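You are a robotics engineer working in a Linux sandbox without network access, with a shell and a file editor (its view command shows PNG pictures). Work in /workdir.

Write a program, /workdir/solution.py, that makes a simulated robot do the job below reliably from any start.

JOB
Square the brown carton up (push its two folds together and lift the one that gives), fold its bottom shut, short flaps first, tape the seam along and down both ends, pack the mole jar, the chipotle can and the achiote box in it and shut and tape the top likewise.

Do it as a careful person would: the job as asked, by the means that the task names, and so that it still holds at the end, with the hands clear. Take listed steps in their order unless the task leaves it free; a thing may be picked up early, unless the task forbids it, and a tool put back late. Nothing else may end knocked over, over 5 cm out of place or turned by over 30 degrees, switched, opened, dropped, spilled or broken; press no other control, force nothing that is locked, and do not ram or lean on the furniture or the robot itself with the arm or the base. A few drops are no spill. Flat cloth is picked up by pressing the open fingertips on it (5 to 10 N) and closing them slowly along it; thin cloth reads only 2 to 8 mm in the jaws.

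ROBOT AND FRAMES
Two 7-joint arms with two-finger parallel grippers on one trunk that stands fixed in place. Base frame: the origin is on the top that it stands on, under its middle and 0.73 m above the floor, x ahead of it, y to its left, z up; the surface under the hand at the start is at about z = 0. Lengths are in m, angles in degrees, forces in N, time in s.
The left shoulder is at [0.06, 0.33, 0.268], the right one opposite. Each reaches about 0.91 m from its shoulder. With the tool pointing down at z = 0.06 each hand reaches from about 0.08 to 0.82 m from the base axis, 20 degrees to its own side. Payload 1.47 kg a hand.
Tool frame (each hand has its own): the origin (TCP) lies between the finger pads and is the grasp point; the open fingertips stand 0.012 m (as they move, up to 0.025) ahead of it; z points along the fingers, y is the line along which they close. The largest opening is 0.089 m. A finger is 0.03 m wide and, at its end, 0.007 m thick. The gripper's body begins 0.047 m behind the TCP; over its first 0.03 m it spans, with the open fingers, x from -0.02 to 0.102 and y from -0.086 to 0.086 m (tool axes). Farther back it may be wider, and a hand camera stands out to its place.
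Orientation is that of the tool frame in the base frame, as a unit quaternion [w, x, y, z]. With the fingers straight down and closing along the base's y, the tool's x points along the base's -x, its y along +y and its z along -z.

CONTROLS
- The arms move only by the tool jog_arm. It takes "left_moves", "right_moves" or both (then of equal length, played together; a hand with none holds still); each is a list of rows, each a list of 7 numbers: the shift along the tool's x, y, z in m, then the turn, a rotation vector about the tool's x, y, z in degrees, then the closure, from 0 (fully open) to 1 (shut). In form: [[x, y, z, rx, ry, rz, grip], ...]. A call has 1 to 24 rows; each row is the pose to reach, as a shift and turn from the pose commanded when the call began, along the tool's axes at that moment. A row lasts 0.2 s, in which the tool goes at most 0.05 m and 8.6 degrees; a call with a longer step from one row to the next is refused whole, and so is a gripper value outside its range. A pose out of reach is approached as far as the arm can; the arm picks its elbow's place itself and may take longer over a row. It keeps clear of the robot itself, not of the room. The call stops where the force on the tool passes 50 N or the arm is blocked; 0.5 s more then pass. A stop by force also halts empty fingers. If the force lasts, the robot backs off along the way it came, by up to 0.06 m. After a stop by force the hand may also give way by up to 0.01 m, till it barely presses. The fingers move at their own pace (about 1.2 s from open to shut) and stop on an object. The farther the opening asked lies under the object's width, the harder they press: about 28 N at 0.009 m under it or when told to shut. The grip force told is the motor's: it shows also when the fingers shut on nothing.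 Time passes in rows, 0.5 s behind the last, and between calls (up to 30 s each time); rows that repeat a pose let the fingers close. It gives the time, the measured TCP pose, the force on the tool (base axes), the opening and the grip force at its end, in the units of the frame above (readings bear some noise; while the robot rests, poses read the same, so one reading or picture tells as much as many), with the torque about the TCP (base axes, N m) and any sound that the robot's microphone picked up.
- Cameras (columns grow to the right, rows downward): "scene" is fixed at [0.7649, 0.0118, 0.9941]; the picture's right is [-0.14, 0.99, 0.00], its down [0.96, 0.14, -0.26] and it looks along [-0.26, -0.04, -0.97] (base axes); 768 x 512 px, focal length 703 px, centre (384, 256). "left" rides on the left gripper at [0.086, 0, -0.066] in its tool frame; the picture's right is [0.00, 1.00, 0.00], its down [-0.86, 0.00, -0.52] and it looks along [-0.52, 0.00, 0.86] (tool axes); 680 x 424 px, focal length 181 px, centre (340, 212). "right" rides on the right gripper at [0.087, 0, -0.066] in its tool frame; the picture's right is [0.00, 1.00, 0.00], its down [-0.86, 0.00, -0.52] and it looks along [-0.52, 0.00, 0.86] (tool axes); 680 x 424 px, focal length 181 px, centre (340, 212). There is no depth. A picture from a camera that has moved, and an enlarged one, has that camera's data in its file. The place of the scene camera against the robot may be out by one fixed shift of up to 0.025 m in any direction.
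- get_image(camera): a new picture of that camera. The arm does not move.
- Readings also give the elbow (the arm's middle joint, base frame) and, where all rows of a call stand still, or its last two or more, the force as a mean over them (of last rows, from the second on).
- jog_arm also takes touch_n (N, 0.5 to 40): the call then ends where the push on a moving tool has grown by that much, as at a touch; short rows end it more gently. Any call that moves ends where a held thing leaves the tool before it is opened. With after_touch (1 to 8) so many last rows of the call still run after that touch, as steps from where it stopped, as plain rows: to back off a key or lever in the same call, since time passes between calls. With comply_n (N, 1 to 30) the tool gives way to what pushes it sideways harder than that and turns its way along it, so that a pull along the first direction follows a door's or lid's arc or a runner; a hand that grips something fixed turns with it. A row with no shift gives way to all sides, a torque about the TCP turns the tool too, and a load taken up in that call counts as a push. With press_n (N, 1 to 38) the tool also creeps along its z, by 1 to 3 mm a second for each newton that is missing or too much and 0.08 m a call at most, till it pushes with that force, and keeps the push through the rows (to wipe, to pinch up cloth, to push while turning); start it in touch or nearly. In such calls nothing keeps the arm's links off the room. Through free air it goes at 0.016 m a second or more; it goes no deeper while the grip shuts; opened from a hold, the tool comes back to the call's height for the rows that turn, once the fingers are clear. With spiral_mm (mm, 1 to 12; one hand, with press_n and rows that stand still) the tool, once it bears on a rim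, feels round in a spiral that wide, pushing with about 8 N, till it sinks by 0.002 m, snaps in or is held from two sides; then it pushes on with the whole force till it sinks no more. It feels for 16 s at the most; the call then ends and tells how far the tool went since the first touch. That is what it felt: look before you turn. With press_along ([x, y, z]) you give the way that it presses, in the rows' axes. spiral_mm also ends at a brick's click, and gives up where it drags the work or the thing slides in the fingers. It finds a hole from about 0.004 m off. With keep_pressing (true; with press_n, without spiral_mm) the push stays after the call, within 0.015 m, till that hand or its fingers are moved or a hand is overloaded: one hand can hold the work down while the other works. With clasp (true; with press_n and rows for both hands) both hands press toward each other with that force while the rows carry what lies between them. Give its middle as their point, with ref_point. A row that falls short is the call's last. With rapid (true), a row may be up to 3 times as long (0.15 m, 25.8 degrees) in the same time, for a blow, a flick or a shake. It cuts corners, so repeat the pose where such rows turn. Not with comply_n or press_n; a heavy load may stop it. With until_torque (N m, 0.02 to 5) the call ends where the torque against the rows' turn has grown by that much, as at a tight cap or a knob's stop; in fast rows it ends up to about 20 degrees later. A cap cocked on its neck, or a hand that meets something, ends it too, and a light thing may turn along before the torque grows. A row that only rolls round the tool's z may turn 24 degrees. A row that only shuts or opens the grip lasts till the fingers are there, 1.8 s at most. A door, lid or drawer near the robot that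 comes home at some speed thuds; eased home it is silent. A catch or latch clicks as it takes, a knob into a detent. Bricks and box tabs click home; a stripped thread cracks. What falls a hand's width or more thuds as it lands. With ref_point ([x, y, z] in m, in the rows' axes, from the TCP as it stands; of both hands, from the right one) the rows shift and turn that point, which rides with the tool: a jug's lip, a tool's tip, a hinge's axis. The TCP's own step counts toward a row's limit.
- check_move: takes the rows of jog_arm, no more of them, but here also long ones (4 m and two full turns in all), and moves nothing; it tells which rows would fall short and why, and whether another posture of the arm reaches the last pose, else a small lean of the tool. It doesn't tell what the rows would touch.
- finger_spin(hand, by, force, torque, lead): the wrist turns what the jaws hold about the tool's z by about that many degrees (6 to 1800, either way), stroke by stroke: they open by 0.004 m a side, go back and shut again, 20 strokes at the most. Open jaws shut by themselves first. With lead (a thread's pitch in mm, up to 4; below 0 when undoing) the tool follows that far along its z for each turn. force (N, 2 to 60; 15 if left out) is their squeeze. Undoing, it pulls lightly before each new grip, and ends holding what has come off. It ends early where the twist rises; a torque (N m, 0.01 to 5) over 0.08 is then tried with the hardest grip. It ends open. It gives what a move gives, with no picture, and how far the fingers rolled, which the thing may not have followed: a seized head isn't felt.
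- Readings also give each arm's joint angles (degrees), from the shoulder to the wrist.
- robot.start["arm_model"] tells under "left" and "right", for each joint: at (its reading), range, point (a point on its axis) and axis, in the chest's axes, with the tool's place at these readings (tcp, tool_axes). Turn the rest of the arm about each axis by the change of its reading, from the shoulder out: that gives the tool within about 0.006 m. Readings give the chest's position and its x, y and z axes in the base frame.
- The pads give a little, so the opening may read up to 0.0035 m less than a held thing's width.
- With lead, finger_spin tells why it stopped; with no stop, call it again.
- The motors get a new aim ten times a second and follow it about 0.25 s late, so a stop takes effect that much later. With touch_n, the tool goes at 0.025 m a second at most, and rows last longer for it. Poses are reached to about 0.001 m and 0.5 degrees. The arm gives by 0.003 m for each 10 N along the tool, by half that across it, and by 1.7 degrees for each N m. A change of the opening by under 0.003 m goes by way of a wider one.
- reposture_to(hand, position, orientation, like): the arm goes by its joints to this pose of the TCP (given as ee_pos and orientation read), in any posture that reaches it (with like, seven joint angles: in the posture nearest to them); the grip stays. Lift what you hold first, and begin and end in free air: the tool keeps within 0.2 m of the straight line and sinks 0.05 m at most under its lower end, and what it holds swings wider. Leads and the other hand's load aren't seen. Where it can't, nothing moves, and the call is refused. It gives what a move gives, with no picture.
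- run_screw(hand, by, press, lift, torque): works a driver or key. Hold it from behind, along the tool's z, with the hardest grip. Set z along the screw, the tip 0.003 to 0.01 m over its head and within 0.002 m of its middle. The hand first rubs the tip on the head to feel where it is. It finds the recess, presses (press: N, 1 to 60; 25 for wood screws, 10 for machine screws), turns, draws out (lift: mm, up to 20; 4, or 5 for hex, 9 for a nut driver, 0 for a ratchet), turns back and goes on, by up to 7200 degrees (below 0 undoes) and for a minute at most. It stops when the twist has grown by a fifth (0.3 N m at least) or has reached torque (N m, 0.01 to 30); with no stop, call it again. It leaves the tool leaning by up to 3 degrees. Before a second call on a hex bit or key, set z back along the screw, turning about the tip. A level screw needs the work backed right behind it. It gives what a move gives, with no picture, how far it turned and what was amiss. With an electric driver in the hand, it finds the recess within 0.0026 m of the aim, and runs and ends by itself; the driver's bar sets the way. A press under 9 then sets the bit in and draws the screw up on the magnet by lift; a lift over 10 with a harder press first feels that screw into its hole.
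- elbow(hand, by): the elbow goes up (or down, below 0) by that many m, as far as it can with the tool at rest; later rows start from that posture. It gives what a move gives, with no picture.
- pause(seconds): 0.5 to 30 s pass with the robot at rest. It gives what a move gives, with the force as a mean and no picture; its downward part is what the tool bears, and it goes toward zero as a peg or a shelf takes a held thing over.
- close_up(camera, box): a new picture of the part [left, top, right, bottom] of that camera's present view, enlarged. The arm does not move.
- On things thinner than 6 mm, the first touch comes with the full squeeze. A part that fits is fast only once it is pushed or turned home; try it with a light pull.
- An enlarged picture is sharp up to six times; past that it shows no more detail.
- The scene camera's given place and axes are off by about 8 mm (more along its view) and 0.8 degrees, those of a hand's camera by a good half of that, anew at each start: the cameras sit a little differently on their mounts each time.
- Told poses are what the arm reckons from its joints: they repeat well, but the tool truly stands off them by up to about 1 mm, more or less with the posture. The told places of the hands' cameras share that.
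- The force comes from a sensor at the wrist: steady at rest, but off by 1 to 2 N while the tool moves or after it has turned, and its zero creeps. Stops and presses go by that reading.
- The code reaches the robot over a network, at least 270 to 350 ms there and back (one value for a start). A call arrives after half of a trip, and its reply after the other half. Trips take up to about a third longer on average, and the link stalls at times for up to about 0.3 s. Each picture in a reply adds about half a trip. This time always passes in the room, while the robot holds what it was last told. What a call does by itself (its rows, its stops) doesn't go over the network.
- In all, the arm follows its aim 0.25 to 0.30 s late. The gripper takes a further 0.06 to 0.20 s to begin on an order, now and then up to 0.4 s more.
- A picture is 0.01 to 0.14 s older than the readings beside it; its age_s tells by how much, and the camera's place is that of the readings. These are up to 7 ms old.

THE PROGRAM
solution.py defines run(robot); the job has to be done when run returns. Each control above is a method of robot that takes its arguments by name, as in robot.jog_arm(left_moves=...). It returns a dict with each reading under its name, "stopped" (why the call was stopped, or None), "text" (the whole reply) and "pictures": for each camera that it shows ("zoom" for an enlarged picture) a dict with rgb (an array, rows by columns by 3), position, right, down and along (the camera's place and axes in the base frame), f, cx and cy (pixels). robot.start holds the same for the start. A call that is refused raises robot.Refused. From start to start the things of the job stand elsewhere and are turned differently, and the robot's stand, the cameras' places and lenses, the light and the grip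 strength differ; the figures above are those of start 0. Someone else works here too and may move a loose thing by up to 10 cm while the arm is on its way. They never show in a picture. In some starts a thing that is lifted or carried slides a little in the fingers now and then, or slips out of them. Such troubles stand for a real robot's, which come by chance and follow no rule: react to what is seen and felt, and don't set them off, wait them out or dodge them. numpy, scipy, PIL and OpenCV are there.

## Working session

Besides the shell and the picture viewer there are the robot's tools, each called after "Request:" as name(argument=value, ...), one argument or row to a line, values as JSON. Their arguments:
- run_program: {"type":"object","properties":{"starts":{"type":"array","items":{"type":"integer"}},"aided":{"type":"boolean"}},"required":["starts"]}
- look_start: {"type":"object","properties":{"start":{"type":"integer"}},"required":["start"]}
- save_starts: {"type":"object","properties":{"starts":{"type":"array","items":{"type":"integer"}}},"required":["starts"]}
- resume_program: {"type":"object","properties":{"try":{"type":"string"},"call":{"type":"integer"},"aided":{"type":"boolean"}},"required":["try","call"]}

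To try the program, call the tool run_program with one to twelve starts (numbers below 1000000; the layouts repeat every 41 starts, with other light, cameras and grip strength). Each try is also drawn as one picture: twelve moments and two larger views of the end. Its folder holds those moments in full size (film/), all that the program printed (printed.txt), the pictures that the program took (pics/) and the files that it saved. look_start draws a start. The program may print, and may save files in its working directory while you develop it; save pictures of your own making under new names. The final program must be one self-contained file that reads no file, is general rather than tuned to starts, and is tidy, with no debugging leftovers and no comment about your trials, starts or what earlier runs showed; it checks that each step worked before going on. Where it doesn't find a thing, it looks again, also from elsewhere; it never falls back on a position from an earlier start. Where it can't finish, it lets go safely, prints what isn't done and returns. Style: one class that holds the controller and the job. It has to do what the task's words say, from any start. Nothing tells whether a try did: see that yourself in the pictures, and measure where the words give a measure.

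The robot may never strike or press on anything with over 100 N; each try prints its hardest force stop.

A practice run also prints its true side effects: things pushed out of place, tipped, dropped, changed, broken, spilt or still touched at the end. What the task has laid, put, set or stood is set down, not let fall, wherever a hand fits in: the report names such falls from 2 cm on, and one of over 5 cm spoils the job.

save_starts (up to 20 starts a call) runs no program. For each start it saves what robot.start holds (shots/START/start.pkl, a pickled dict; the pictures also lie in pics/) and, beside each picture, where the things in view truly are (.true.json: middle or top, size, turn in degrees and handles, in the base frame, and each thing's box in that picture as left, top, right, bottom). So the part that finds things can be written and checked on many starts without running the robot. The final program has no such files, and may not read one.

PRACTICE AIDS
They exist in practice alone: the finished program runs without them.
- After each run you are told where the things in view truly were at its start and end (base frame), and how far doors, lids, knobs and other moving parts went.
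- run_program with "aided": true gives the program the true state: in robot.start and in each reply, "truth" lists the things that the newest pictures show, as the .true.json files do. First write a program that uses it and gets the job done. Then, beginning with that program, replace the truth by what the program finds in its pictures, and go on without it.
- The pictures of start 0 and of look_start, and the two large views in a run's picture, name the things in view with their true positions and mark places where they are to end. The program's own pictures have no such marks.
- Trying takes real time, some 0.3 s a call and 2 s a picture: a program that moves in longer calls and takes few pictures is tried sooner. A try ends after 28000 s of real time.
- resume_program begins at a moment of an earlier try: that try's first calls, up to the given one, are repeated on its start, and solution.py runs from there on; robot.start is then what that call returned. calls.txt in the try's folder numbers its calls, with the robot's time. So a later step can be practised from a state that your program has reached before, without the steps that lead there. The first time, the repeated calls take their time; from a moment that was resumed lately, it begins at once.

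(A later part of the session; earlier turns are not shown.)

View /tmp/m.png

```bash
mkdir -p /workdir/src; cd /workdir; cat > src/a_geom.py <<'E'
import cv2
import numpy as np
from scipy import ndimage, optimize
from scipy.spatial.transform import Rotation

HANDS = ("left", "right")
OTHER = {"left": "right", "right": "left"}
X, Y, UP = np.eye(3)


class Trouble(Exception):
    """A step did not work and cannot be mended."""


# ---------------------------------------------------------------- geometry

def vec(*values):
    return np.array(values, float)


def norm(v):
    return np.linalg.norm(v, axis=-1)


def unit(v):
    v = np.asarray(v, float)
    return v / norm(v)[..., None]


def sin(degrees):
    return np.sin(np.radians(degrees))


def cos(degrees):
    return np.cos(np.radians(degrees))


def wrap(degrees, period=360):
    return (degrees + period / 2) % period - period / 2


def heading(v):
    return np.degrees(np.arctan2(v[1], v[0]))


def rot(axis, degrees):
    return Rotation.from_rotvec(unit(axis) * degrees, degrees=True).as_matrix()


def rotvec(R):
    return Rotation.from_matrix(R).as_rotvec(degrees=True)


def frame(z, x):
    """Axes with this z and with x as near to the given one as can be."""
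    z, x = unit(z), np.asarray(x, float)
    x = unit(x - z * (x @ z))
    return np.column_stack([x, np.cross(z, x), z])


def steps_between(a, b, step, turn):
    return max(1, int(np.ceil(max(norm(b[0] - a[0]) / step, norm(rotvec(a[1].T @ b[1])) / turn) - 1e-6)))


def between(a, b, n):
    """n poses (place, axes, grip) that lead evenly from a to b."""
    turn = rotvec(a[1].T @ b[1])
    return [(a[0] + (b[0] - a[0]) * i / n,
             a[1] @ Rotation.from_rotvec(turn * i / n, degrees=True).as_matrix(), b[2]) for i in range(1, n + 1)]


def densify(path, step=0.04, turn=12):
    return [path[0]] + [w for a, b in zip(path, path[1:]) for w in between(a, b, steps_between(a, b, step, turn))]


def block(centre, R, size):
    """An obstacle: a box with these axes."""
    return np.asarray(centre, float), R, np.asarray(size, float) / 2


def gap_to_blocks(centres, radii, blocks):
    """Least distance between balls (..., n, 3) and boxes."""
    gap = np.full(centres.shape[:-2], 1.0)
    for middle, R, half in blocks:
        d = np.abs((centres - middle) @ R) - half
        gap = np.minimum(gap, (norm(np.maximum(d, 0)) + np.minimum(d.max(-1), 0) - radii).min(-1))
    return gap


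def gap_to_balls(centres, radii, others, other_radii):
    square = ((centres ** 2).sum(-1)[..., :, None] + (others ** 2).sum(-1)[..., None, :]
              - 2 * centres @ np.swapaxes(others, -1, -2))
    return (np.sqrt(np.maximum(square, 0)) - radii[:, None] - other_radii).min((-1, -2))


# -------------------------------------------------------------- kinematics

OPENING = 0.0888
TIP = 0.025  # the shut fingertips stand this far ahead of the TCP

# Balls that cover an arm: link, place from the shoulder with all joints at zero, radius.
ARM_BALLS = np.array([
    (0, 0, 0, 0, .055), (1, 0, -.09, 0, .052), (1, 0, -.09, .07, .048), (1, 0, -.06, .13, .05),
    (1, 0, 0, .17, .05), (2, .02, 0, .24, .05), (2, .0525, 0, .293, .048), (3, .0525, .09, .293, .045),
    (3, 0, .09, .33, .042), (3, -.025, .06, .39, .042), (3, -.025, 0, .44, .045), (4, -.025, 0, .5, .043),
    (4, -.025, -.055, .56, .038), (4, -.025, -.06, .635, .042), (5, -.025, 0, .635, .045),
    (5, -.065, 0, .635, .045), (5, -.101, 0, .635, .05), (5, -.101, 0, .69, .044)])


def hand_balls(grip):
    """Balls (x, y, z, radius in the tool frame) that cover a gripper and its camera."""
    half, tip = OPENING / 2 * (1 - grip), TIP - 0.013 * (1 - grip) ** 2
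    balls = [(0, 0, -.155, .044), (-.044, 0, -.088, .019), (-.044, 0, -.11, .019),
             (.087, 0, -.077, .021), (.06, 0, -.105, .012)]
    for s in (-1, 1):
        balls += [(0, s * .028, -.068, .026), (0, s * .024, -.095, .03), (0, s * .014, -.125, .037),
                  (0, s * (half + .004), tip - .032, .015), (0, s * (half + .008), tip - .052, .015),
                  (0, s * (.036 + .77 * half), -.052 - .3 * half, .017)]
        balls += [(x, s * (half + .003), tip - .007, .007) for x in (-.008, .008)]
    return np.array(balls)


class Arm:
    """Kinematics of one arm, for many postures (n, 7) at once."""

    def __init__(self, model, chest):
        self.at, self.range = np.array(model["at"]), np.array(model["range"]).T
        self.points, self.axes = np.array(model["point"]) + chest, unit(model["axis"])
        self.tcp = np.array(model["tcp"]) + chest
        self.tool = Rotation.from_matrix(np.array(model["tool_axes"]).T).as_matrix()
        self.skew = np.cross(np.eye(3)[None], self.axes[:, None])
        self.link, self.radii = ARM_BALLS[:, 0].astype(int), ARM_BALLS[:, 4]
        R, t = self.links(np.zeros((1, 7)))
        self.local = np.einsum("sji,sj->si", R[0, self.link], self.points[0] + ARM_BALLS[:, 1:4] - t[0, self.link])

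    def links(self, q):
        angle = (q - self.at)[..., None, None]
        R = np.eye(3) + sin(angle) * self.skew + (1 - cos(angle)) * (self.skew @ self.skew)
        t = self.points - np.einsum("nkij,kj->nki", R, self.points)
        for k in range(1, 7):
            t[:, k] = t[:, k - 1] + np.einsum("nij,nj->ni", R[:, k - 1], t[:, k])
            R[:, k] = R[:, k - 1] @ R[:, k]
        return R, t

    def pose(self, q):
        R, t = self.links(q)
        return R[:, 6] @ self.tcp + t[:, 6], R[:, 6] @ self.tool

    def balls(self, q):
        R, t = self.links(q)
        return np.einsum("nsij,sj->nsi", R[:, self.link], self.local) + t[:, self.link]

    def solve(self, q, place, axes, rounds):
        """Moves the postures to a tool pose by the least joint motion; also gives what is left of the error."""
        for k in range(rounds + 1):
            R, t = self.links(q)
            tcp = R[:, 6] @ self.tcp + t[:, 6]
            twist = Rotation.from_matrix(axes @ np.swapaxes(R[:, 6] @ self.tool, 1, 2)).as_rotvec()
            error = np.hstack([place - tcp, twist])
            if k == rounds or np.abs(error).max() < 3e-4:
                break
            spin = np.einsum("nkij,kj->nki", R, self.axes)
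            lever = tcp[:, None] - np.einsum("nkij,kj->nki", R, self.points) - t
            Jt = np.concatenate([np.cross(spin, lever), spin], 2)
            dq = np.degrees(Jt @ np.linalg.solve(np.swapaxes(Jt, 1, 2) @ Jt + 2e-5 * np.eye(6), error[..., None]))[..., 0]
            dq *= np.minimum(1, 25 / (np.abs(dq).max(1, keepdims=True) + 1e-9))
            q = np.clip(q + dq, *self.range)
        return q, np.abs(error).max(1)

    def postures(self, place, axes, near, rng, tries=120):
        """Distinct postures that reach a tool pose."""
        seeds = rng.uniform([-100, -60, -110, 40, -170, -70, -170], [100, 70, 110, 150, 170, 130, 170], (tries, 7))
        q, error = self.solve(np.vstack([near, near + rng.normal(0, 20, (15, 7)), seeds]), place, axes, 22)
        q = q[error < 1e-3]
        return q[np.sort(np.unique(np.round(q / 14), axis=0, return_index=True)[1])]

    def slack(self, q):
        """Degrees left to the nearest joint limit, or to a stretched elbow."""
        return np.minimum(np.minimum(q - self.range[0], self.range[1] - q).min(-1), q[..., 3] - 30)
E
cat > src/c_motion.py <<'E'


class Packer:
    """Drives both arms and does the job."""

    def __init__(self, robot):
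        self.robot, self.reply = robot, robot.start
        self.rng = np.random.default_rng(0)
        self.arm = {h: Arm(robot.start["arm_model"][h], np.array(robot.start["chest position"])) for h in HANDS}
        self.aim = {h: (*self.measured(h), 0.0) for h in HANDS}  # commanded place, axes and grip
        self.load = {h: np.zeros((0, 4)) for h in HANDS}  # balls round what a hand holds, in its tool frame
        self.things = {}  # name: obstacle blocks

    # ------------------------------------------------------------ readings

    def measured(self, hand):
        w, x, y, z = self.reply[hand + "_orientation"]
        return np.array(self.reply[hand + "_ee_pos"]), Rotation.from_quat([x, y, z, w]).as_matrix()

    def joints(self, hand):
        return np.array(self.reply[hand + "_joint angles"])

    def force(self, hand):
        return np.array(self.reply.get(hand + "_mean force", self.reply[hand + "_wrist_force"]))

    def width(self, hand):
        return self.reply[hand + "_gripper_width"]

    # -------------------------------------------------------------- moving

    def move(self, paths, step=0.04, turn=7.5, **options):
        """Plays paths {hand: [(place, axes, grip), ...]} together. Tells whether they ran to their end."""
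        rows, last = {h: [] for h in paths}, dict(self.aim)
        for goals in zip(*paths.values()):
            n = max(steps_between(last[h], goal, step, turn) for h, goal in zip(paths, goals))
            for h, goal in zip(paths, goals):
                rows[h] += between(last[h], goal, n)
                last[h] = goal
        total = len(next(iter(rows.values())))
        size = int(np.ceil(total / np.ceil(total / 22)))
        for first in range(0, total, size):
            moves = {}
            for h in rows:
                p0, R0, _ = self.aim[h]
                moves[h + "_moves"] = [np.r_[R0.T @ (p - p0), rotvec(R0.T @ R), g].tolist()
                                       for p, R, g in rows[h][first:first + size]]
            self.reply = self.robot.jog_arm(**moves, **options)
            astray = False
            for h in rows:
                goal, (p, R) = rows[h][first:first + size][-1], self.measured(h)
                give = norm(self.force(h))
                off = norm(goal[0] - p) > 0.006 + 0.001 * give or norm(rotvec(goal[1].T @ R)) > 3 + 0.4 * give
                self.aim[h] = (p, R, goal[2]) if off or self.reply["stopped"] or "press_n" in options else goal
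                astray |= off and "press_n" not in options
            if astray or self.reply["stopped"]:
                print("halt", list(paths), astray, (self.reply["stopped"] or "")[8:100])  # DEV
                return False
        return True

    def go(self, hand, place=None, axes=None, grip=None, **options):
        goal = tuple(old if new is None else new for old, new in zip(self.aim[hand], (place, axes, grip)))
        return self.move({hand: [goal]}, **options)

    def shift(self, hand, by, **options):
        return self.go(hand, self.aim[hand][0] + by, **options)

    # ------------------------------------------------------------ planning

    def blocks(self, but=()):
        return [b for name, blocks in self.things.items() if name not in but for b in blocks]

    def body(self, hand, q, grip):
        """Centres and radii of the balls round an arm, its hand and its load."""
        arm, tool = self.arm[hand], np.vstack([hand_balls(grip), self.load[hand]])
        p, R = arm.pose(q)
        return (np.concatenate([arm.balls(q), p[:, None] + tool[:, :3] @ np.swapaxes(R, 1, 2)], 1),
                np.r_[arm.radii, tool[:, 3]])

    def standing(self, hand):
        centres, radii = self.body(hand, self.joints(hand)[None], self.aim[hand][2])
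        return centres[0], radii

    def hand_gap(self, hand, path, but=()):
        """How near a hand and its load come to the things along a path."""
        path = densify(path)
        tools = [np.vstack([hand_balls(g), self.load[hand]]) for _, _, g in path]
        centres = np.array([p + tool[:, :3] @ R.T for (p, R, _), tool in zip(path, tools)])
        return gap_to_blocks(centres, tools[0][:, 3], self.blocks(but)).min()

    def follow(self, hand, q, path, avoid=None):
        """Tracks a path from each posture. Gives their marks (above 0: it can be done) and their tracks."""
        arm, tracks, worst = self.arm[hand], [], np.zeros(len(q))
        for p, R, _ in densify(path):
            new, error = arm.solve(q, p, R, 3)
            worst = np.maximum(worst, np.maximum(error / 0.004, np.abs(new - q).max(1) / 45))
            tracks.append(new)
            q = new
        tracks = np.stack(tracks, 1)
        balls = arm.balls(tracks.reshape(-1, 7))
        gap = gap_to_blocks(balls, arm.radii, self.blocks())
        if avoid is not None:
            gap = np.minimum(gap, gap_to_balls(balls, arm.radii, *avoid) - 0.01)
        gap, slack = gap.reshape(len(q), -1).min(1), arm.slack(tracks).min(1)
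        mark = np.minimum(np.minimum((gap - 0.005) / 0.05, (slack - 3) / 25), 1)
        return np.where(worst > 1, np.minimum(mark, 0) - np.log(np.maximum(worst, 1)), mark), tracks

    def plan(self, hand, path, avoid=None, tries=120):
        """The best posture to begin a path in: its mark and its track."""
        now = self.joints(hand)
        q = self.arm[hand].postures(path[0][0], path[0][1], now, self.rng, tries)
        if not len(q):
            return -9.0, None
        marks, tracks = self.follow(hand, q, path, avoid)
        elbow = self.arm[hand].balls(q)[:, 6, 2]
        best = np.argmax(marks - 0.0006 * norm(q - now) + 0.6 * elbow - 0.0008 * np.abs(q[:, 2]))
        return marks[best], tracks[best]

    def route(self, hand, goal):
        """Postures by which an arm gets to a goal through free air."""
        arm, grip, start = self.arm[hand], self.aim[hand][2], self.joints(hand)
        blocks, other, own = self.blocks(), self.standing(OTHER[hand]), len(ARM_BALLS)

        def gaps(q):
            centres, radii = self.body(hand, q, grip)
            foot = [block(arm.points[0] - 0.15 * UP, np.eye(3), (0.11, 0.11, 0.3))]
            return np.minimum.reduce([gap_to_blocks(centres, radii, blocks), gap_to_balls(centres, radii, *other) - 0.01,
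                                      gap_to_blocks(centres[:, own - 4:], radii[own - 4:], foot),
                                      gap_to_balls(centres[:, own - 3:], radii[own - 3:], centres[:, :7], radii[:7]),
                                      gap_to_balls(centres[:, own + 1:], radii[own + 1:], centres[:, 7:12], radii[7:12]) + 0.01])

        ends = gaps(np.array([start, goal])) - 0.003

        def free(a, b):
            q = np.linspace(a, b, int(np.abs(b - a).max() / 3) + 2)
            need = np.minimum(0.03, np.minimum(ends[0] + 0.0005 * norm(q - start), ends[1] + 0.0005 * norm(q - goal)))
            return (gaps(q) >= need).all()

        def chain(tree, k):
            return [] if k < 0 else chain(tree, tree[k][1]) + [tree[k][0]]

        if free(start, goal):
            return [goal]
        trees = [(start, -1)], [(goal, -1)]
        for tree in trees:  # straight up is the likeliest way out
            p, R = arm.pose(tree[0][0][None])
            for rise in (0.06, 0.13, 0.22):
                q = arm.solve(tree[-1][0][None], p[0] + rise * UP, R[0], 8)[0][0]
                if free(tree[-1][0], q):
                    tree.append((q, len(tree) - 1))
        pairs = [(i, j) for i in range(len(trees[0])) for j in range(len(trees[1]))]
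        for attempt in range(1500):
            for i, j in pairs:
                if free(trees[0][i][0], trees[1][j][0]):
                    way, short = chain(trees[0], i) + chain(trees[1], j)[::-1], []
                    while len(way) > 1:
                        way = way[next(k for k in range(len(way) - 1, 0, -1) if k == 1 or free(way[0], way[k])):]
                        short.append(way[0])
                    return short
            side, pairs = attempt % 2, []
            target = start + (goal - start) * self.rng.random() + self.rng.normal(0, 20 + attempt / 25, 7)
            target = np.clip(target, arm.range[0] + 8, arm.range[1] - 8)
            k = int(np.argmin([norm(q - target) for q, _ in trees[side]]))
            origin = trees[side][k][0]
            q = origin + (target - origin) * min(1, self.rng.uniform(20, 90) / norm(target - origin))
            if q[3] > 35 and free(origin, q):
                trees[side].append((q, k))
                mate = int(np.argmin([norm(w - q) for w, _ in trees[1 - side]]))
                pairs = [(mate, len(trees[1]) - 1) if side else (len(trees[0]) - 1, mate)]
        raise Trouble(f"there is no free way for the {hand} arm")

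    def swing(self, hand, q, depth=0):
        """Goes to a posture along the straight line between the joint angles."""
        way = np.linspace(self.joints(hand), q, 15)
        p, R = self.arm[hand].pose(way)
        bulge = norm(p - np.linspace(p[0], p[-1], 15)).max()
        if depth >= 3 or (bulge < 0.12 and p[:, 2].min() > min(p[0, 2], p[-1, 2]) - 0.03):
            try:
                self.reply = self.robot.reposture_to(
                    hand=hand, position=p[-1].tolist(), like=q.tolist(),
                    orientation=np.roll(Rotation.from_matrix(R[-1]).as_quat(), 1).tolist())
                self.aim[hand] = (*self.measured(hand), self.aim[hand][2])
                if np.abs(q - self.joints(hand)).max() > 8 or self.reply["stopped"]: print("swing", hand, q.round(), self.joints(hand), self.reply["stopped"])  # DEV
                return
            except self.robot.Refused as refusal:
                print("refused", hand, depth, q.round(), refusal)  # DEV
                if depth >= 3:
                    if not self.move({hand: [(a, b, self.aim[hand][2]) for a, b in zip(p[2::3], R[2::3])]}):
                        raise Trouble(f"the {hand} arm cannot get on: {refusal}")
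                    return
        self.swing(hand, way[7], depth + 1)
        self.swing(hand, q, depth + 1)

    def reach(self, hand, path, avoid=None):
        """Brings a hand to the first pose of a path, in a posture that suits all of it."""
        mark, track = self.plan(hand, path, avoid or self.standing(OTHER[hand]))
        print("reach", hand, round(mark, 2), None if track is None else track[0].round())  # DEV
        if mark < -0.2:
            raise Trouble(f"the {hand} arm has no room to work")
        if abs(path[0][2] - self.aim[hand][2]) > 0.02:
            self.go(hand, grip=path[0][2])
        for q in self.route(hand, track[0]):
            self.swing(hand, q)
        self.move({hand: path[:1]})
E
cat > build.py <<'E'
"""build.py [exp.py]: dev solution = src/*.py + dev harness + experiment; 'final' strips DEV lines."""
import glob,sys,re
src=''.join(open(f).read() for f in sorted(glob.glob('/workdir/src/*.py')))
if sys.argv[1]=='final':
    src=''.join(l for l in src.splitlines(True) if '# DEV' not in l)
else:
    src+=open('/workdir/dev/harness.py').read()+open(sys.argv[1]).read()
open('/workdir/solution.py','w').write(src)
compile(src,'solution.py','exec')
E
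cat > dev/harness.py <<'E'


import sys, pickle
sys.path.insert(0, '/workdir/dev'); sys.path.insert(0, '/workdir')
from lib import Log, proj, V, lookat, readlog
import tab
np.set_printoptions(precision=3, suppress=True, linewidth=160)
class Dev(Packer):
    """Packer with logging, state snapshots (for resume) and truth helpers."""
    def __init__(s, robot, start=None, state=None):
        r = Log(robot); r.start = dict(robot.start)
        if 'left_ee_pos' not in r.start: r.start = dict(r.pause(seconds=0.5))
        r.start.setdefault('arm_model', pickle.load(open('/workdir/shots/0/start.pkl', 'rb'))['arm_model'])
        Packer.__init__(s, r)
        if state:
            d = pickle.load(open('/workdir/runs/%s/state_%s.pkl' % state, 'rb')); r.n += d.pop('n'); s.__dict__.update(d)
        elif start is not None: s.true_world(tab.truth(start))
    def mark(s, name):
        d = {k: v for k, v in s.__dict__.items() if k not in ('robot', 'reply', 'arm')}; d['n'] = s.robot.n
        pickle.dump(d, open('state_%s.pkl' % name, 'wb')); print('MARK', name, s.robot.n, 't=%.0f' % s.reply['time'])
    def true_world(s, T):
        I = np.eye(3)
        s.things['table'] = [block([.4, 0, -.05], I, [2, 2, .1])]
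        s.things['room'] = [block([.3, -.75, .5], I, [2, .2, 2]), block([.3, .96, .1], I, [1.2, 1, .26]), block([0, 0, .5], I, [.08, .08, 1]), block([-.3, 0, .5], I, [.2, 3, 2])]
        t = T['carton leaflet']; R = rot(UP, t['yaw'] - 90); c = V(*t['centre'][:2], 0)
        s.things['leaflet'] = [block(c + R @ V(.03, 0, .13), R @ rot(Y, -26), [.01, .42, .3])]
        for n, k in (('red tape gun', 'gun'), ('aluminum tray', 'tray'), ('mole jar', 'jar'), ('chipotle can', 'can'), ('achiote box', 'box')):
            if n in T: s.things[k] = [block(T[n]['centre'], rot(UP, T[n]['yaw']), T[n]['size'])]
    def truth(s, cams=('scene',)):
        T = {}
        for c in cams:
            for t in s.robot.get_image(camera=c).get('truth', []): T[t['name'].replace('brown carton ', '')] = t
        return T
    def show(s, tag='', cams=('scene',)):
        T = s.truth(cams); w = [t['now'] if 'back' not in n else round(180 - t['now'], 1) for n, t in T.items() if 'wall' in n]
        print(tag, 'wall', w[:1], ' '.join('%s%s=%.0f' % (n[0].upper(), n.split()[1][0], t['now']) for n, t in sorted(T.items()) if 'flap' in n and abs(t['now']) > 1), T.get('inside', {}).get('top'), T.get('inside', {}).get('yaw'), 'F', s.force('left').round(1), s.force('right').round(1))
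        return T
    def ft(s, tag='', h='right'):
        x = [l for l in s.reply['text'].split('\n') if not l.startswith(('left', 'right', 'chest', 'time', 'stopped'))]
        print(tag, s.measured(h)[0], s.force(h).round(1), s.reply[h + '_torque'], s.force(OTHER[h]).round(1), *x)
    def peek(s, cam, P, half):
        if cam == 'scene': c = s.__dict__.get('_sc') or s.robot.get_image(camera=cam)['pictures'][cam]; s._sc = c
        else:
            p, R = s.measured(cam); c = dict(position=p + R @ V(.086, 0, -.066), right=R[:, 1], down=R @ V(-.856, 0, -.517), along=R @ V(-.517, 0, .856), f=181, cx=340, cy=212)
        u = proj(c, P); r = half * c['f'] / ((np.array(P) - c['position']) @ c['along'])
        box = [max(0, int(u[0] - 1.6 * r)), max(0, int(u[1] - r)), min(int(2 * c['cx']), int(u[0] + 1.6 * r)), min(int(2 * c['cy']), int(u[1] + r))]
        try: return s.robot.close_up(camera=cam, box=box)
        except s.robot.Refused as e: print('peek', box, e)
E
cat > exp.py <<'E'
def run(robot):
    b=Dev(robot,27); del b.things['gun']
    b.aim['right']=(*b.measured('right'),1.)
    best=None
    for cam in ([.72,.0,.1],[.7,.03,.12],[.68,.03,.12]):
      for up in (UP,V(1,0,0),V(1,0,1),V(1,0,-.3)):
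        p,R=lookat(V(*cam),V(.6,-.18,.03),up); 
        R2=R@rot(Y,-25); p=V(*cam)-R2@V(.086,0,-.066); path=[(p,R2,0.)]
        m=min(b.plan('left',path,b.standing('right'))[0],b.hand_gap('left',path)*20)
        if best is None or m>best[0]+.2: best=(m,path,cam,up)
    print(best[0],best[2:])
    b.reach('left',best[1])
    b.peek('left',[.6,-.216,.04],.05)
    b.go('right',V(.6,-.25,.19),touch_n=3,step=.003); b.ft('touch')
    b.shift('right',-.003*UP); b.ft('press');b.mark('press')
    b.peek('left',[.6,-.216,.03],.05)
    for d in (.01,.02,.03,.04):
        b.shift('right',V(0,d,0),step=.005); b.ft()
    b.peek('left',[.6,-.17,.03],.06); b.peek('scene',[.6,-.17,.03],.07); b.mark('rolled')
    for d in (.01,.02,.02):
        b.shift('right',V(0,d/2,d),step=.005); b.ft()
    b.peek('left',[.6,-.13,.04],.07); b.peek('scene',[.6,-.13,.03],.1); b.show()
E
python3 build.py exp.py; sed -n 13,16p runs/009_start27/calls.txt
```

```text
13 30.3 s pause
14 30.7 s get_image
15 32.2 s jog_arm
16 34.4 s jog_arm
```

Request:
resume_program(
  try="009_start27",
  call=15,
  aided=true,
)

```text
start 27: the program ran to its end; ended at 59 s after 19 calls; force stops 0; side effects: tape gun is still touched; picture: runs/010_start27/film.png
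truly, at the start (base frame, m): mole jar middle [0.476, 0.28, 0.038], turned -104.0 degrees; brown carton inside top [0.575, -0.16, 0.089], turned 90.0 degrees; chipotle can middle [0.389, 0.319, 0.027], turned -122.0 degrees; achiote box middle [0.302, 0.358, 0.019], turned -110.0 degrees; carton leaflet middle [0.22, -0.075, 0.133], turned 90.0 degrees; brown carton left top flap middle [0.44, -0.195, 0.009], turned to 0.0 degrees (shut 90.0, open 0.0); brown carton front top flap middle [0.436, -0.16, 0.002], turned to 0.0 degrees (shut 90.0, open 0.0); brown carton back top flap middle [0.436, 0.01, 0.012], turned to 0.0 degrees (shut 90.0, open 0.0); brown carton left wall middle [0.53, -0.195, 0.009], turned to 2.0 degrees (shut 90.0, open 0.0); aluminum tray middle [0.389, 0.319, 0.007], turned -114.0 degrees; brown carton back wall middle [0.53, 0.01, 0.012], turned to 178.0 degrees (shut 90.0, open 0.0); brown carton left bottom flap middle [0.62, -0.195, 0.009], turned to 0.0 degrees (shut 90.0, open 0.0); brown carton front bottom flap middle [0.624, -0.16, 0.002], turned to 0.0 degrees (shut 90.0, open 0.0); brown carton back bottom flap middle [0.624, 0.01, 0.012], turned to 0.0 degrees (shut 90.0, open 0.0); red tape gun middle [0.511, -0.415, 0.029], turned -180.0 degrees
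truly, at the end (base frame, m): brown carton middle [0.53, -0.16, 0.002], turned 90.0 degrees; mole jar middle [0.476, 0.28, 0.038], turned -104.0 degrees; brown carton inside top [0.575, -0.16, 0.089], turned 90.0 degrees; chipotle can middle [0.389, 0.319, 0.027], turned -122.0 degrees; achiote box middle [0.302, 0.358, 0.019], turned -110.0 degrees; red tape gun middle [0.609, -0.143, 0.209], turned 11.0 degrees; brown carton back bottom flap middle [0.624, 0.01, 0.012], turned to 0.0 degrees (shut 90.0, open 0.0); brown carton back wall middle [0.53, 0.01, 0.012], turned to 178.0 degrees (shut 90.0, open 0.0); brown carton front bottom flap middle [0.624, -0.16, 0.002], turned to 0.0 degrees (shut 90.0, open 0.0); brown carton left bottom flap middle [0.62, -0.195, 0.008], turned to 0.3 degrees (shut 90.0, open 0.0); brown carton back top flap middle [0.436, 0.01, 0.012], turned to 0.0 degrees (shut 90.0, open 0.0); brown carton left wall middle [0.53, -0.195, 0.009], turned to 2.0 degrees (shut 90.0, open 0.0); brown carton front top flap middle [0.436, -0.16, 0.002], turned to -0.0 degrees (shut 90.0, open 0.0); brown carton left top flap middle [0.44, -0.195, 0.009], turned to 0.0 degrees (shut 90.0, open 0.0); carton leaflet middle [0.22, -0.075, 0.133], turned 90.0 degrees; aluminum tray middle [0.389, 0.319, 0.007], turned -114.0 degrees
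truly, parts that move: brown carton left top flap turns from 90 (shut) to 0 (open) degrees: 0 at the start, 0 to 0 on the way, 0 at the end; brown carton front top flap turns from 90 (shut) to 0 (open) degrees: 0 at the start, 0 to 0 on the way, -0 at the end; brown carton back top flap turns from 90 (shut) to 0 (open) degrees: 0 at the start, 0 to 0 on the way, 0 at the end; brown carton left wall turns from 90 (shut) to 0 (open) degrees: 2 at the start, 2 to 2 on the way, 2 at the end; brown carton back wall turns from 90 (shut) to 0 (open) degrees: 178 at the start, 178 to 178 on the way, 178 at the end; brown carton left bottom flap turns from 90 (shut) to 0 (open) degrees: 0 at the start, 0 to 0.3 on the way, 0.3 at the end; brown carton front bottom flap turns from 90 (shut) to 0 (open) degrees: 0 at the start, 0 to 0 on the way, 0 at the end; brown carton back bottom flap turns from 90 (shut) to 0 (open) degrees: 0 at the start, 0 to 0 on the way, 0 at the end
1.0 ([0.72, 0.0, 0.1], array([ 1. ,  0. , -0.3]))
reach left 1.0 [ 8. 64. 11. 58. 56. 87. -5.]
halt ['right'] True in row 13 (right hand): the force on the tool changed by as much as was asked; the commanded
touch [ 0.601 -0.249  0.211] [ 0.   0.2 -3. ] [0.13, -0.02, -0.04] [ 0.3 -0.1  0. ]
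press [ 0.6   -0.25   0.211] [-0.6  0.   2.9] [0.29, 0.06, -0.03] [ 0.  -0.3  0. ]
MARK press 5 t=42
 [ 0.601 -0.241  0.211] [-0.5 -1.   4.5] [0.14, 0.04, -0.03] [ 0.2  0.  -0.1]
 [ 0.601 -0.221  0.212] [-0.6 -1.6  4.5] [0.13, 0.08, 0.06] [ 0.2  0.  -0.1]
 [ 0.602 -0.191  0.213] [ 0.1 -1.2  5.8] [0.18, 0.09, 0.0] [ 0.1 -0.2  0.1]
 [ 0.602 -0.151  0.214] [ 0.2 -1.7  9.3] [0.19, 0.06, -0.01] [0.4 0.1 0. ]
MARK rolled 13 t=50
 [ 0.6   -0.145  0.217] [ 0.  -0.2 -4.8] [0.08, -0.06, 0.03] [ 0.5 -0.1  0.1]
 [ 0.601 -0.135  0.238] [-0.8  0.  -4.6] [0.08, -0.04, -0.01] [ 0.6 -0.1  0.2]
 [ 0.601 -0.125  0.257] [-0.1  0.  -4. ] [0.08, 0.05, -0.01] [0.3 0.1 0.3]
 wall [2.0]  [0.575, -0.16, 0.089] 90.0 F [0.3 0.1 0.3] [-0.1  0.  -4. ]
```

```bash
cd /workdir; ./last.sh 3 620 zoom 2>&1 | tail -3
```

```text
34 59.0 s get_image
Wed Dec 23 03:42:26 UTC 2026
```

View /tmp/m.png

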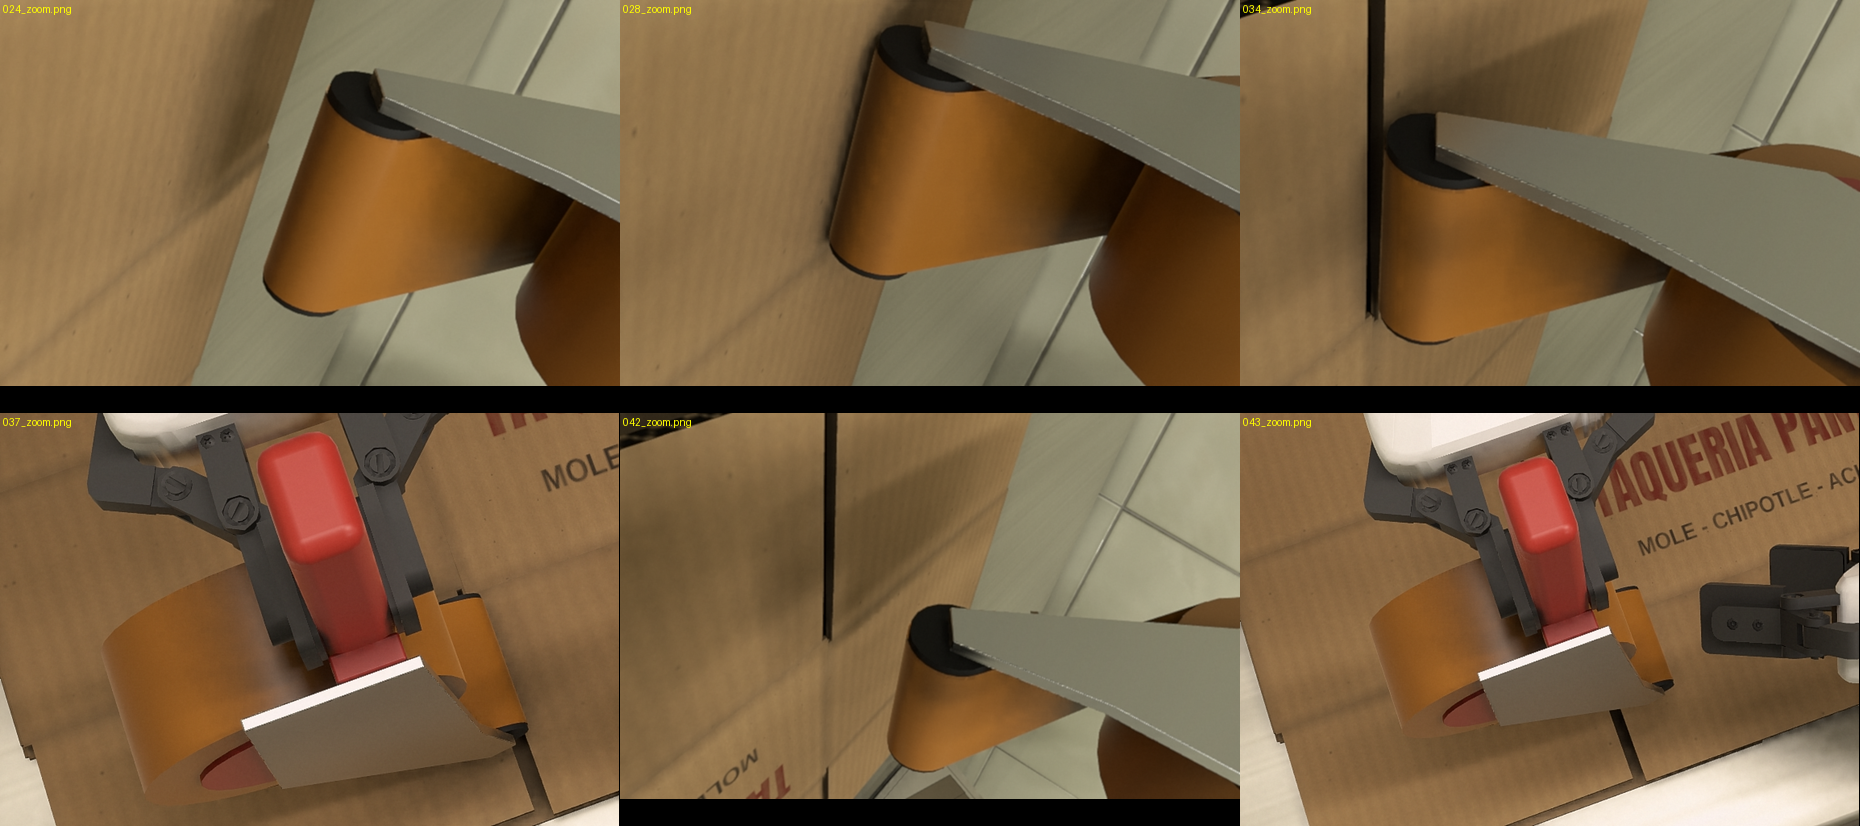

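```bash
cd /workdir
cat > exp.py <<'E'
def gp(P,tilt):
    R=rot(X,-tilt)@frame(X,UP)
    return (P-R@V(-.188,-.034,.008),R,1.)
def run(robot):
    b=Dev(robot,27); del b.things['gun']
    b.aim['right']=(*b.measured('right'),1.)
    b.go('left',V(.6,.3,.35))
    for tilt,x,y in ((30,.63,-.24),(55,.57,-.24),(-20,.63,-.1),(-37,.57,-.06)):
        b.move({'right':[gp(V(x,y,.06),tilt),gp(V(x,y,.036),tilt)]})
        b.shift('right',-.03*UP,touch_n=3,step=.002); b.ft('touch %d'%tilt)
        b.shift('right',-.004*UP); b.ft('press')
        b.robot.pause(seconds=1.5)
        for d in (.02,.05):
            b.shift('right',V(0,d,0),step=.005); b.ft()
        for d in (.01,.02):
            b.shift('right',V(0,d/2,d),step=.005); b.ft()
        b.peek('scene',[.6,y,.03],.1); b.mark(str(tilt))
E
python3 build.py exp.py
```

```text
(no output)
```

Request:
resume_program(
  try="009_start27",
  call=15,
  aided=true,
)

```text
start 27: the program ran to its end; ended at 103 s after 38 calls; force stops 0; side effects: tape gun is still touched; picture: runs/011_start27/film.png
truly, at the start (base frame, m): mole jar middle [0.476, 0.28, 0.038], turned -104.0 degrees; brown carton inside top [0.575, -0.16, 0.089], turned 90.0 degrees; chipotle can middle [0.389, 0.319, 0.027], turned -122.0 degrees; achiote box middle [0.302, 0.358, 0.019], turned -110.0 degrees; carton leaflet middle [0.22, -0.075, 0.133], turned 90.0 degrees; brown carton left top flap middle [0.44, -0.195, 0.009], turned to 0.0 degrees (shut 90.0, open 0.0); brown carton front top flap middle [0.436, -0.16, 0.002], turned to 0.0 degrees (shut 90.0, open 0.0); brown carton back top flap middle [0.436, 0.01, 0.012], turned to 0.0 degrees (shut 90.0, open 0.0); brown carton left wall middle [0.53, -0.195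, 0.009], turned to 2.0 degrees (shut 90.0, open 0.0); aluminum tray middle [0.389, 0.319, 0.007], turned -114.0 degrees; brown carton back wall middle [0.53, 0.01, 0.012], turned to 178.0 degrees (shut 90.0, open 0.0); brown carton left bottom flap middle [0.62, -0.195, 0.009], turned to 0.0 degrees (shut 90.0, open 0.0); brown carton front bottom flap middle [0.624, -0.16, 0.002], turned to 0.0 degrees (shut 90.0, open 0.0); brown carton back bottom flap middle [0.624, 0.01, 0.012], turned to 0.0 degrees (shut 90.0, open 0.0); red tape gun middle [0.511, -0.415, 0.029], turned -180.0 degrees
truly, at the end (base frame, m): mole jar middle [0.476, 0.28, 0.038], turned -104.0 degrees; brown carton inside top [0.575, -0.16, 0.089], turned 90.0 degrees; chipotle can middle [0.389, 0.319, 0.027], turned -122.0 degrees; achiote box middle [0.302, 0.358, 0.019], turned -110.0 degrees; red tape gun middle [0.57, -0.102, 0.134], turned 91.0 degrees; brown carton left wall middle [0.53, -0.195, 0.009], turned to 2.0 degrees (shut 90.0, open 0.0); brown carton front bottom flap middle [0.624, -0.159, 0.002], turned to 0.0 degrees (shut 90.0, open 0.0); brown carton left bottom flap middle [0.62, -0.195, 0.008], turned to 0.3 degrees (shut 90.0, open 0.0); brown carton back wall middle [0.53, 0.01, 0.012], turned to 178.0 degrees (shut 90.0, open 0.0); brown carton back bottom flap middle [0.624, 0.01, 0.011], turned to 0.3 degrees (shut 90.0, open 0.0); brown carton front top flap middle [0.436, -0.16, 0.002], turned to -0.0 degrees (shut 90.0, open 0.0); brown carton left top flap middle [0.44, -0.195, 0.009], turned to 0.0 degrees (shut 90.0, open 0.0); brown carton right wall middle [0.53, 0.046, 0.005], turned to 2.0 degrees (shut 90.0, open 0.0); brown carton right bottom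 flap middle [0.62, 0.046, 0.005], turned to 0.0 degrees (shut 90.0, open 0.0); brown carton back top flap middle [0.436, 0.01, 0.012], turned to 0.0 degrees (shut 90.0, open 0.0); brown carton right top flap middle [0.44, 0.045, 0.005], turned to -0.0 degrees (shut 90.0, open 0.0)
truly, parts that move: brown carton left top flap turns from 90 (shut) to 0 (open) degrees: 0 at the start, 0 to 0 on the way, 0 at the end; brown carton front top flap turns from 90 (shut) to 0 (open) degrees: 0 at the start, 0 to 0 on the way, -0 at the end; brown carton back top flap turns from 90 (shut) to 0 (open) degrees: 0 at the start, 0 to 0 on the way, 0 at the end; brown carton left wall turns from 90 (shut) to 0 (open) degrees: 2 at the start, 2 to 2 on the way, 2 at the end; brown carton back wall turns from 90 (shut) to 0 (open) degrees: 178 at the start, 178 to 178 on the way, 178 at the end; brown carton left bottom flap turns from 90 (shut) to 0 (open) degrees: 0 at the start, 0 to 0.4 on the way, 0.3 at the end; brown carton front bottom flap turns from 90 (shut) to 0 (open) degrees: 0 at the start, 0 to 0 on the way, 0 at the end; brown carton back bottom flap turns from 90 (shut) to 0 (open) degrees: 0 at the start, 0 to 0.5 on the way, 0.3 at the end
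halt ['right'] True in row 10 (right hand): the force on the tool changed by as much as was asked; the commanded
touch 30 [ 0.623 -0.175  0.202] [ 0.4 -0.3 -2.7] [0.13, 0.11, 0.02] [ 0.3 -0.1 -0.1]
press [ 0.623 -0.174  0.201] [0.1 0.4 3.1] [-0.14, 0.08, 0.02] [ 0.2 -0.2  0. ]
 [ 0.622 -0.156  0.2  ] [ 0.  -0.8  3.2] [-0.42, 0.07, 0.01] [ 0.1 -0.1  0.1]
 [ 0.623 -0.106  0.201] [ 0.6 -1.6  5.8] [-0.7, 0.07, 0.07] [ 0.1 -0.1 -0.2]
 [ 0.622 -0.1    0.207] [ 0.4 -0.3 -4.3] [0.23, 0.0, 0.05] [-0.1 -0.2 -0.2]
 [ 0.622 -0.09   0.227] [ 0.4  0.  -4.5] [0.22, -0.03, 0.0] [ 0.2 -0.2 -0.2]
MARK 30 11 t=50
halt ['right'] True in row 10 (right hand): the force on the tool changed by as much as was asked; the commanded
touch 55 [ 0.562 -0.106  0.155] [ 0.1 -0.3 -2.5] [0.06, 0.07, 0.0] [0.3 0.  0.2] the right forearm leant on something, up to 4 N
press [ 0.562 -0.106  0.153] [ 0.5 -0.1  1.2] [-0.35, 0.07, 0.07] [0.2 0.2 0.2]
 [ 0.562 -0.086  0.152] [-0.2 -0.8  1.9] [-0.52, 0.1, 0.03] [ 0.2  0.  -0.1]
 [ 0.561 -0.036  0.153] [ 0.3 -1.3  2.5] [-0.82, -0.01, 0.02] [ 0.1  0.  -0.2]
 [ 0.561 -0.031  0.161] [ 0.4  0.2 -3.9] [0.29, 0.07, -0.03] [0.2 0.  0. ]
 [ 0.562 -0.021  0.182] [ 0.6  0.2 -4. ] [0.3, 0.06, -0.02] [ 0.3 -0.1 -0.1]
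MARK 55 20 t=68
halt ['right'] True in row 7 (right hand): the force on the tool changed by as much as was asked; the commanded 
touch -20 [ 0.622 -0.196  0.19 ] [ 0.   0.3 -2.3] [0.2, 0.03, -0.02] [ 0.  -0.2  0.1]
press [ 0.623 -0.197  0.189] [-0.3 -0.6  2.9] [0.45, 0.12, -0.07] [0.  0.  0.2]
 [ 0.623 -0.177  0.189] [ 0.3 -1.   2.3] [0.45, 0.03, -0.02] [0.  0.  0.1]
 [ 0.622 -0.127  0.189] [ 0.7 -1.9  3.6] [0.42, 0.06, 0.02] [ 0.1  0.3 -0.3]
 [ 0.622 -0.121  0.196] [ 0.2 -0.3 -4.3] [-0.03, 0.01, 0.04] [-0.1  0.  -0.1]
 [ 0.622 -0.111  0.216] [ 0.2  0.3 -4.4] [-0.02, -0.01, -0.04] [-0.1  0.  -0.1]
MARK -20 29 t=86
halt ['right'] True in row 6 (right hand): the force on the tool changed by as much as was asked; the commanded 
touch -37 [ 0.562 -0.201  0.158] [-0.1  0.4 -2.8] [0.12, -0.01, -0.02] [ 0.3 -0.1  0.2]
press [ 0.562 -0.202  0.157] [-1.2 -2.   3.2] [0.46, 0.13, 0.01] [0.2 0.1 0. ]
 [ 0.563 -0.181  0.156] [-0.2 -2.2  3.7] [0.52, 0.01, -0.07] [0. 0. 0.]
 [ 0.562 -0.131  0.154] [ 0.4 -1.9  2.9] [0.49, -0.06, -0.13] [0.  0.  0.2]
 [ 0.562 -0.125  0.163] [ 0.   0.2 -3.7] [-0.11, 0.1, -0.03] [-0.1  0.1  0.2]
 [ 0.562 -0.116  0.183] [ 0.3 -0.3 -3.8] [-0.11, 0.09, 0.04] [-0.1  0.4  0. ]
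MARK -37 38 t=102
```

```bash
cd /workdir; ./last.sh 2 620 zoom 2>&1 | tail -3; head -12 runs/011*/printed.txt
```

```text
53 102.4 s close_up
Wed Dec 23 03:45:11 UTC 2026
halt ['right'] True in row 10 (right hand): the force on the tool changed by as much as was asked; the commanded
touch 30 [ 0.623 -0.175  0.202] [ 0.4 -0.3 -2.7] [0.13, 0.11, 0.02] [ 0.3 -0.1 -0.1]
press [ 0.623 -0.174  0.201] [0.1 0.4 3.1] [-0.14, 0.08, 0.02] [ 0.2 -0.2  0. ]
 [ 0.622 -0.156  0.2  ] [ 0.  -0.8  3.2] [-0.42, 0.07, 0.01] [ 0.1 -0.1  0.1]
 [ 0.623 -0.106  0.201] [ 0.6 -1.6  5.8] [-0.7, 0.07, 0.07] [ 0.1 -0.1 -0.2]
 [ 0.622 -0.1    0.207] [ 0.4 -0.3 -4.3] [0.23, 0.0, 0.05] [-0.1 -0.2 -0.2]
 [ 0.622 -0.09   0.227] [ 0.4  0.  -4.5] [0.22, -0.03, 0.0] [ 0.2 -0.2 -0.2]
MARK 30 11 t=50
halt ['right'] True in row 10 (right hand): the force on the tool changed by as much as was asked; the commanded
touch 55 [ 0.562 -0.106  0.155] [ 0.1 -0.3 -2.5] [0.06, 0.07, 0.0] [0.3 0.  0.2] the right forearm leant on something, up to 4 N
press [ 0.562 -0.106  0.153] [ 0.5 -0.1  1.2] [-0.35, 0.07, 0.07] [0.2 0.2 0.2]
 [ 0.562 -0.086  0.152] [-0.2 -0.8  1.9] [-0.52, 0.1, 0.03] [ 0.2  0.  -0.1]
```

View /tmp/m.png

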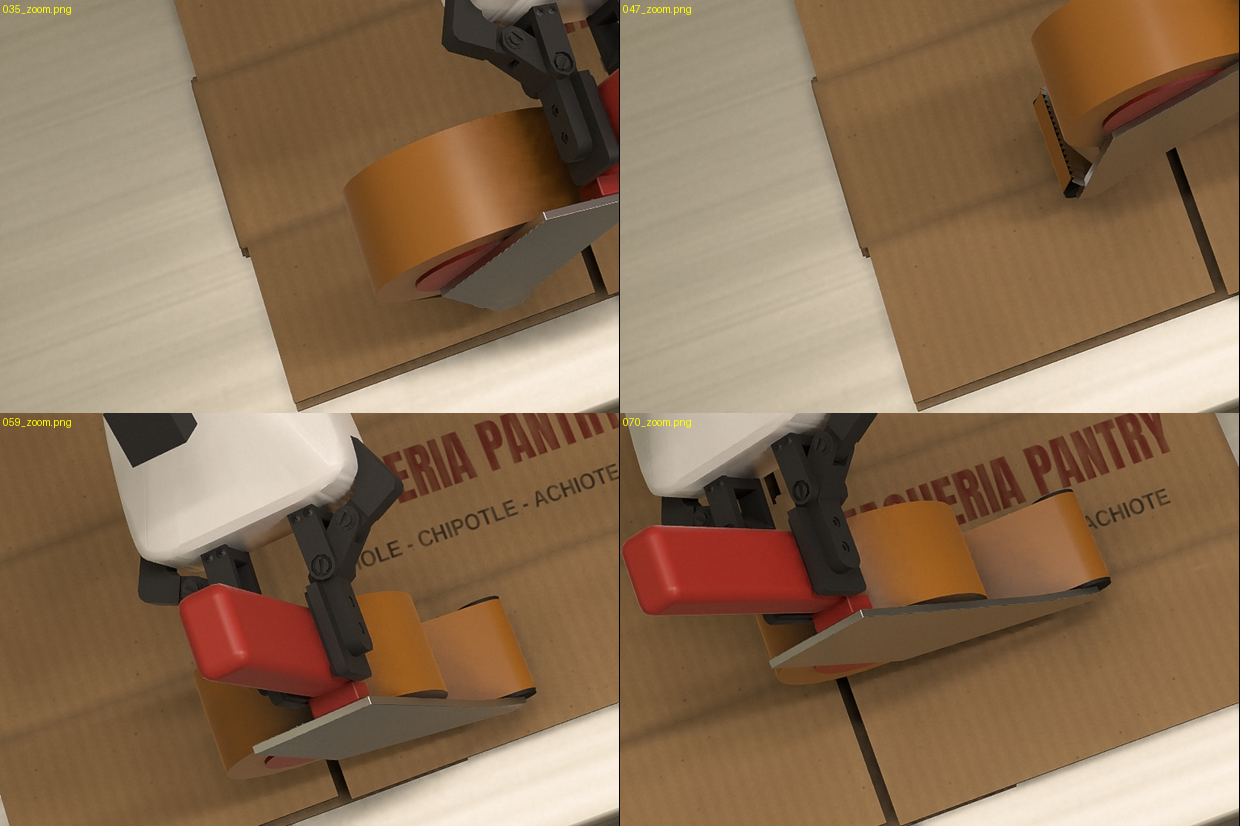

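```bash
cd /workdir; cat > exp.py <<'E'
def gp(P,tilt,psi=0):
    R=rot(UP,psi)@rot(X,-tilt)@frame(X,UP)
    return (P-R@V(-.188,-.034,.008),R,1.)
def run(robot):
    b=Dev(robot,27); del b.things['gun']
    b.aim['right']=(*b.measured('right'),1.)
    b.go('left',V(.6,.3,.35))
    for tilt,x,y,psi,dz in ((15,.56,-.195,90,.004),(15,.56,-.08,0,.014)):
        t=rot(UP,psi)@Y
        b.move({'right':[gp(V(x,y,.06),tilt,psi),gp(V(x,y,.036),tilt,psi)]})
        b.shift('right',-.03*UP,touch_n=3,step=.002); b.ft('touch %d'%tilt)
        b.shift('right',-dz*UP); b.ft('press')
        for d in (.02,.03,.05):
            b.shift('right',d*t,step=.005); b.ft()
        b.mark('r%d'%psi)
        for d in (.01,.02):
            b.shift('right',t*d/2+UP*d,step=.005); b.ft()
        b.peek('scene',[.56,y,.03],.1)
        if b.force('right')[2]<-5.2: break
E
python3 build.py exp.py
```

```text
(no output)
```

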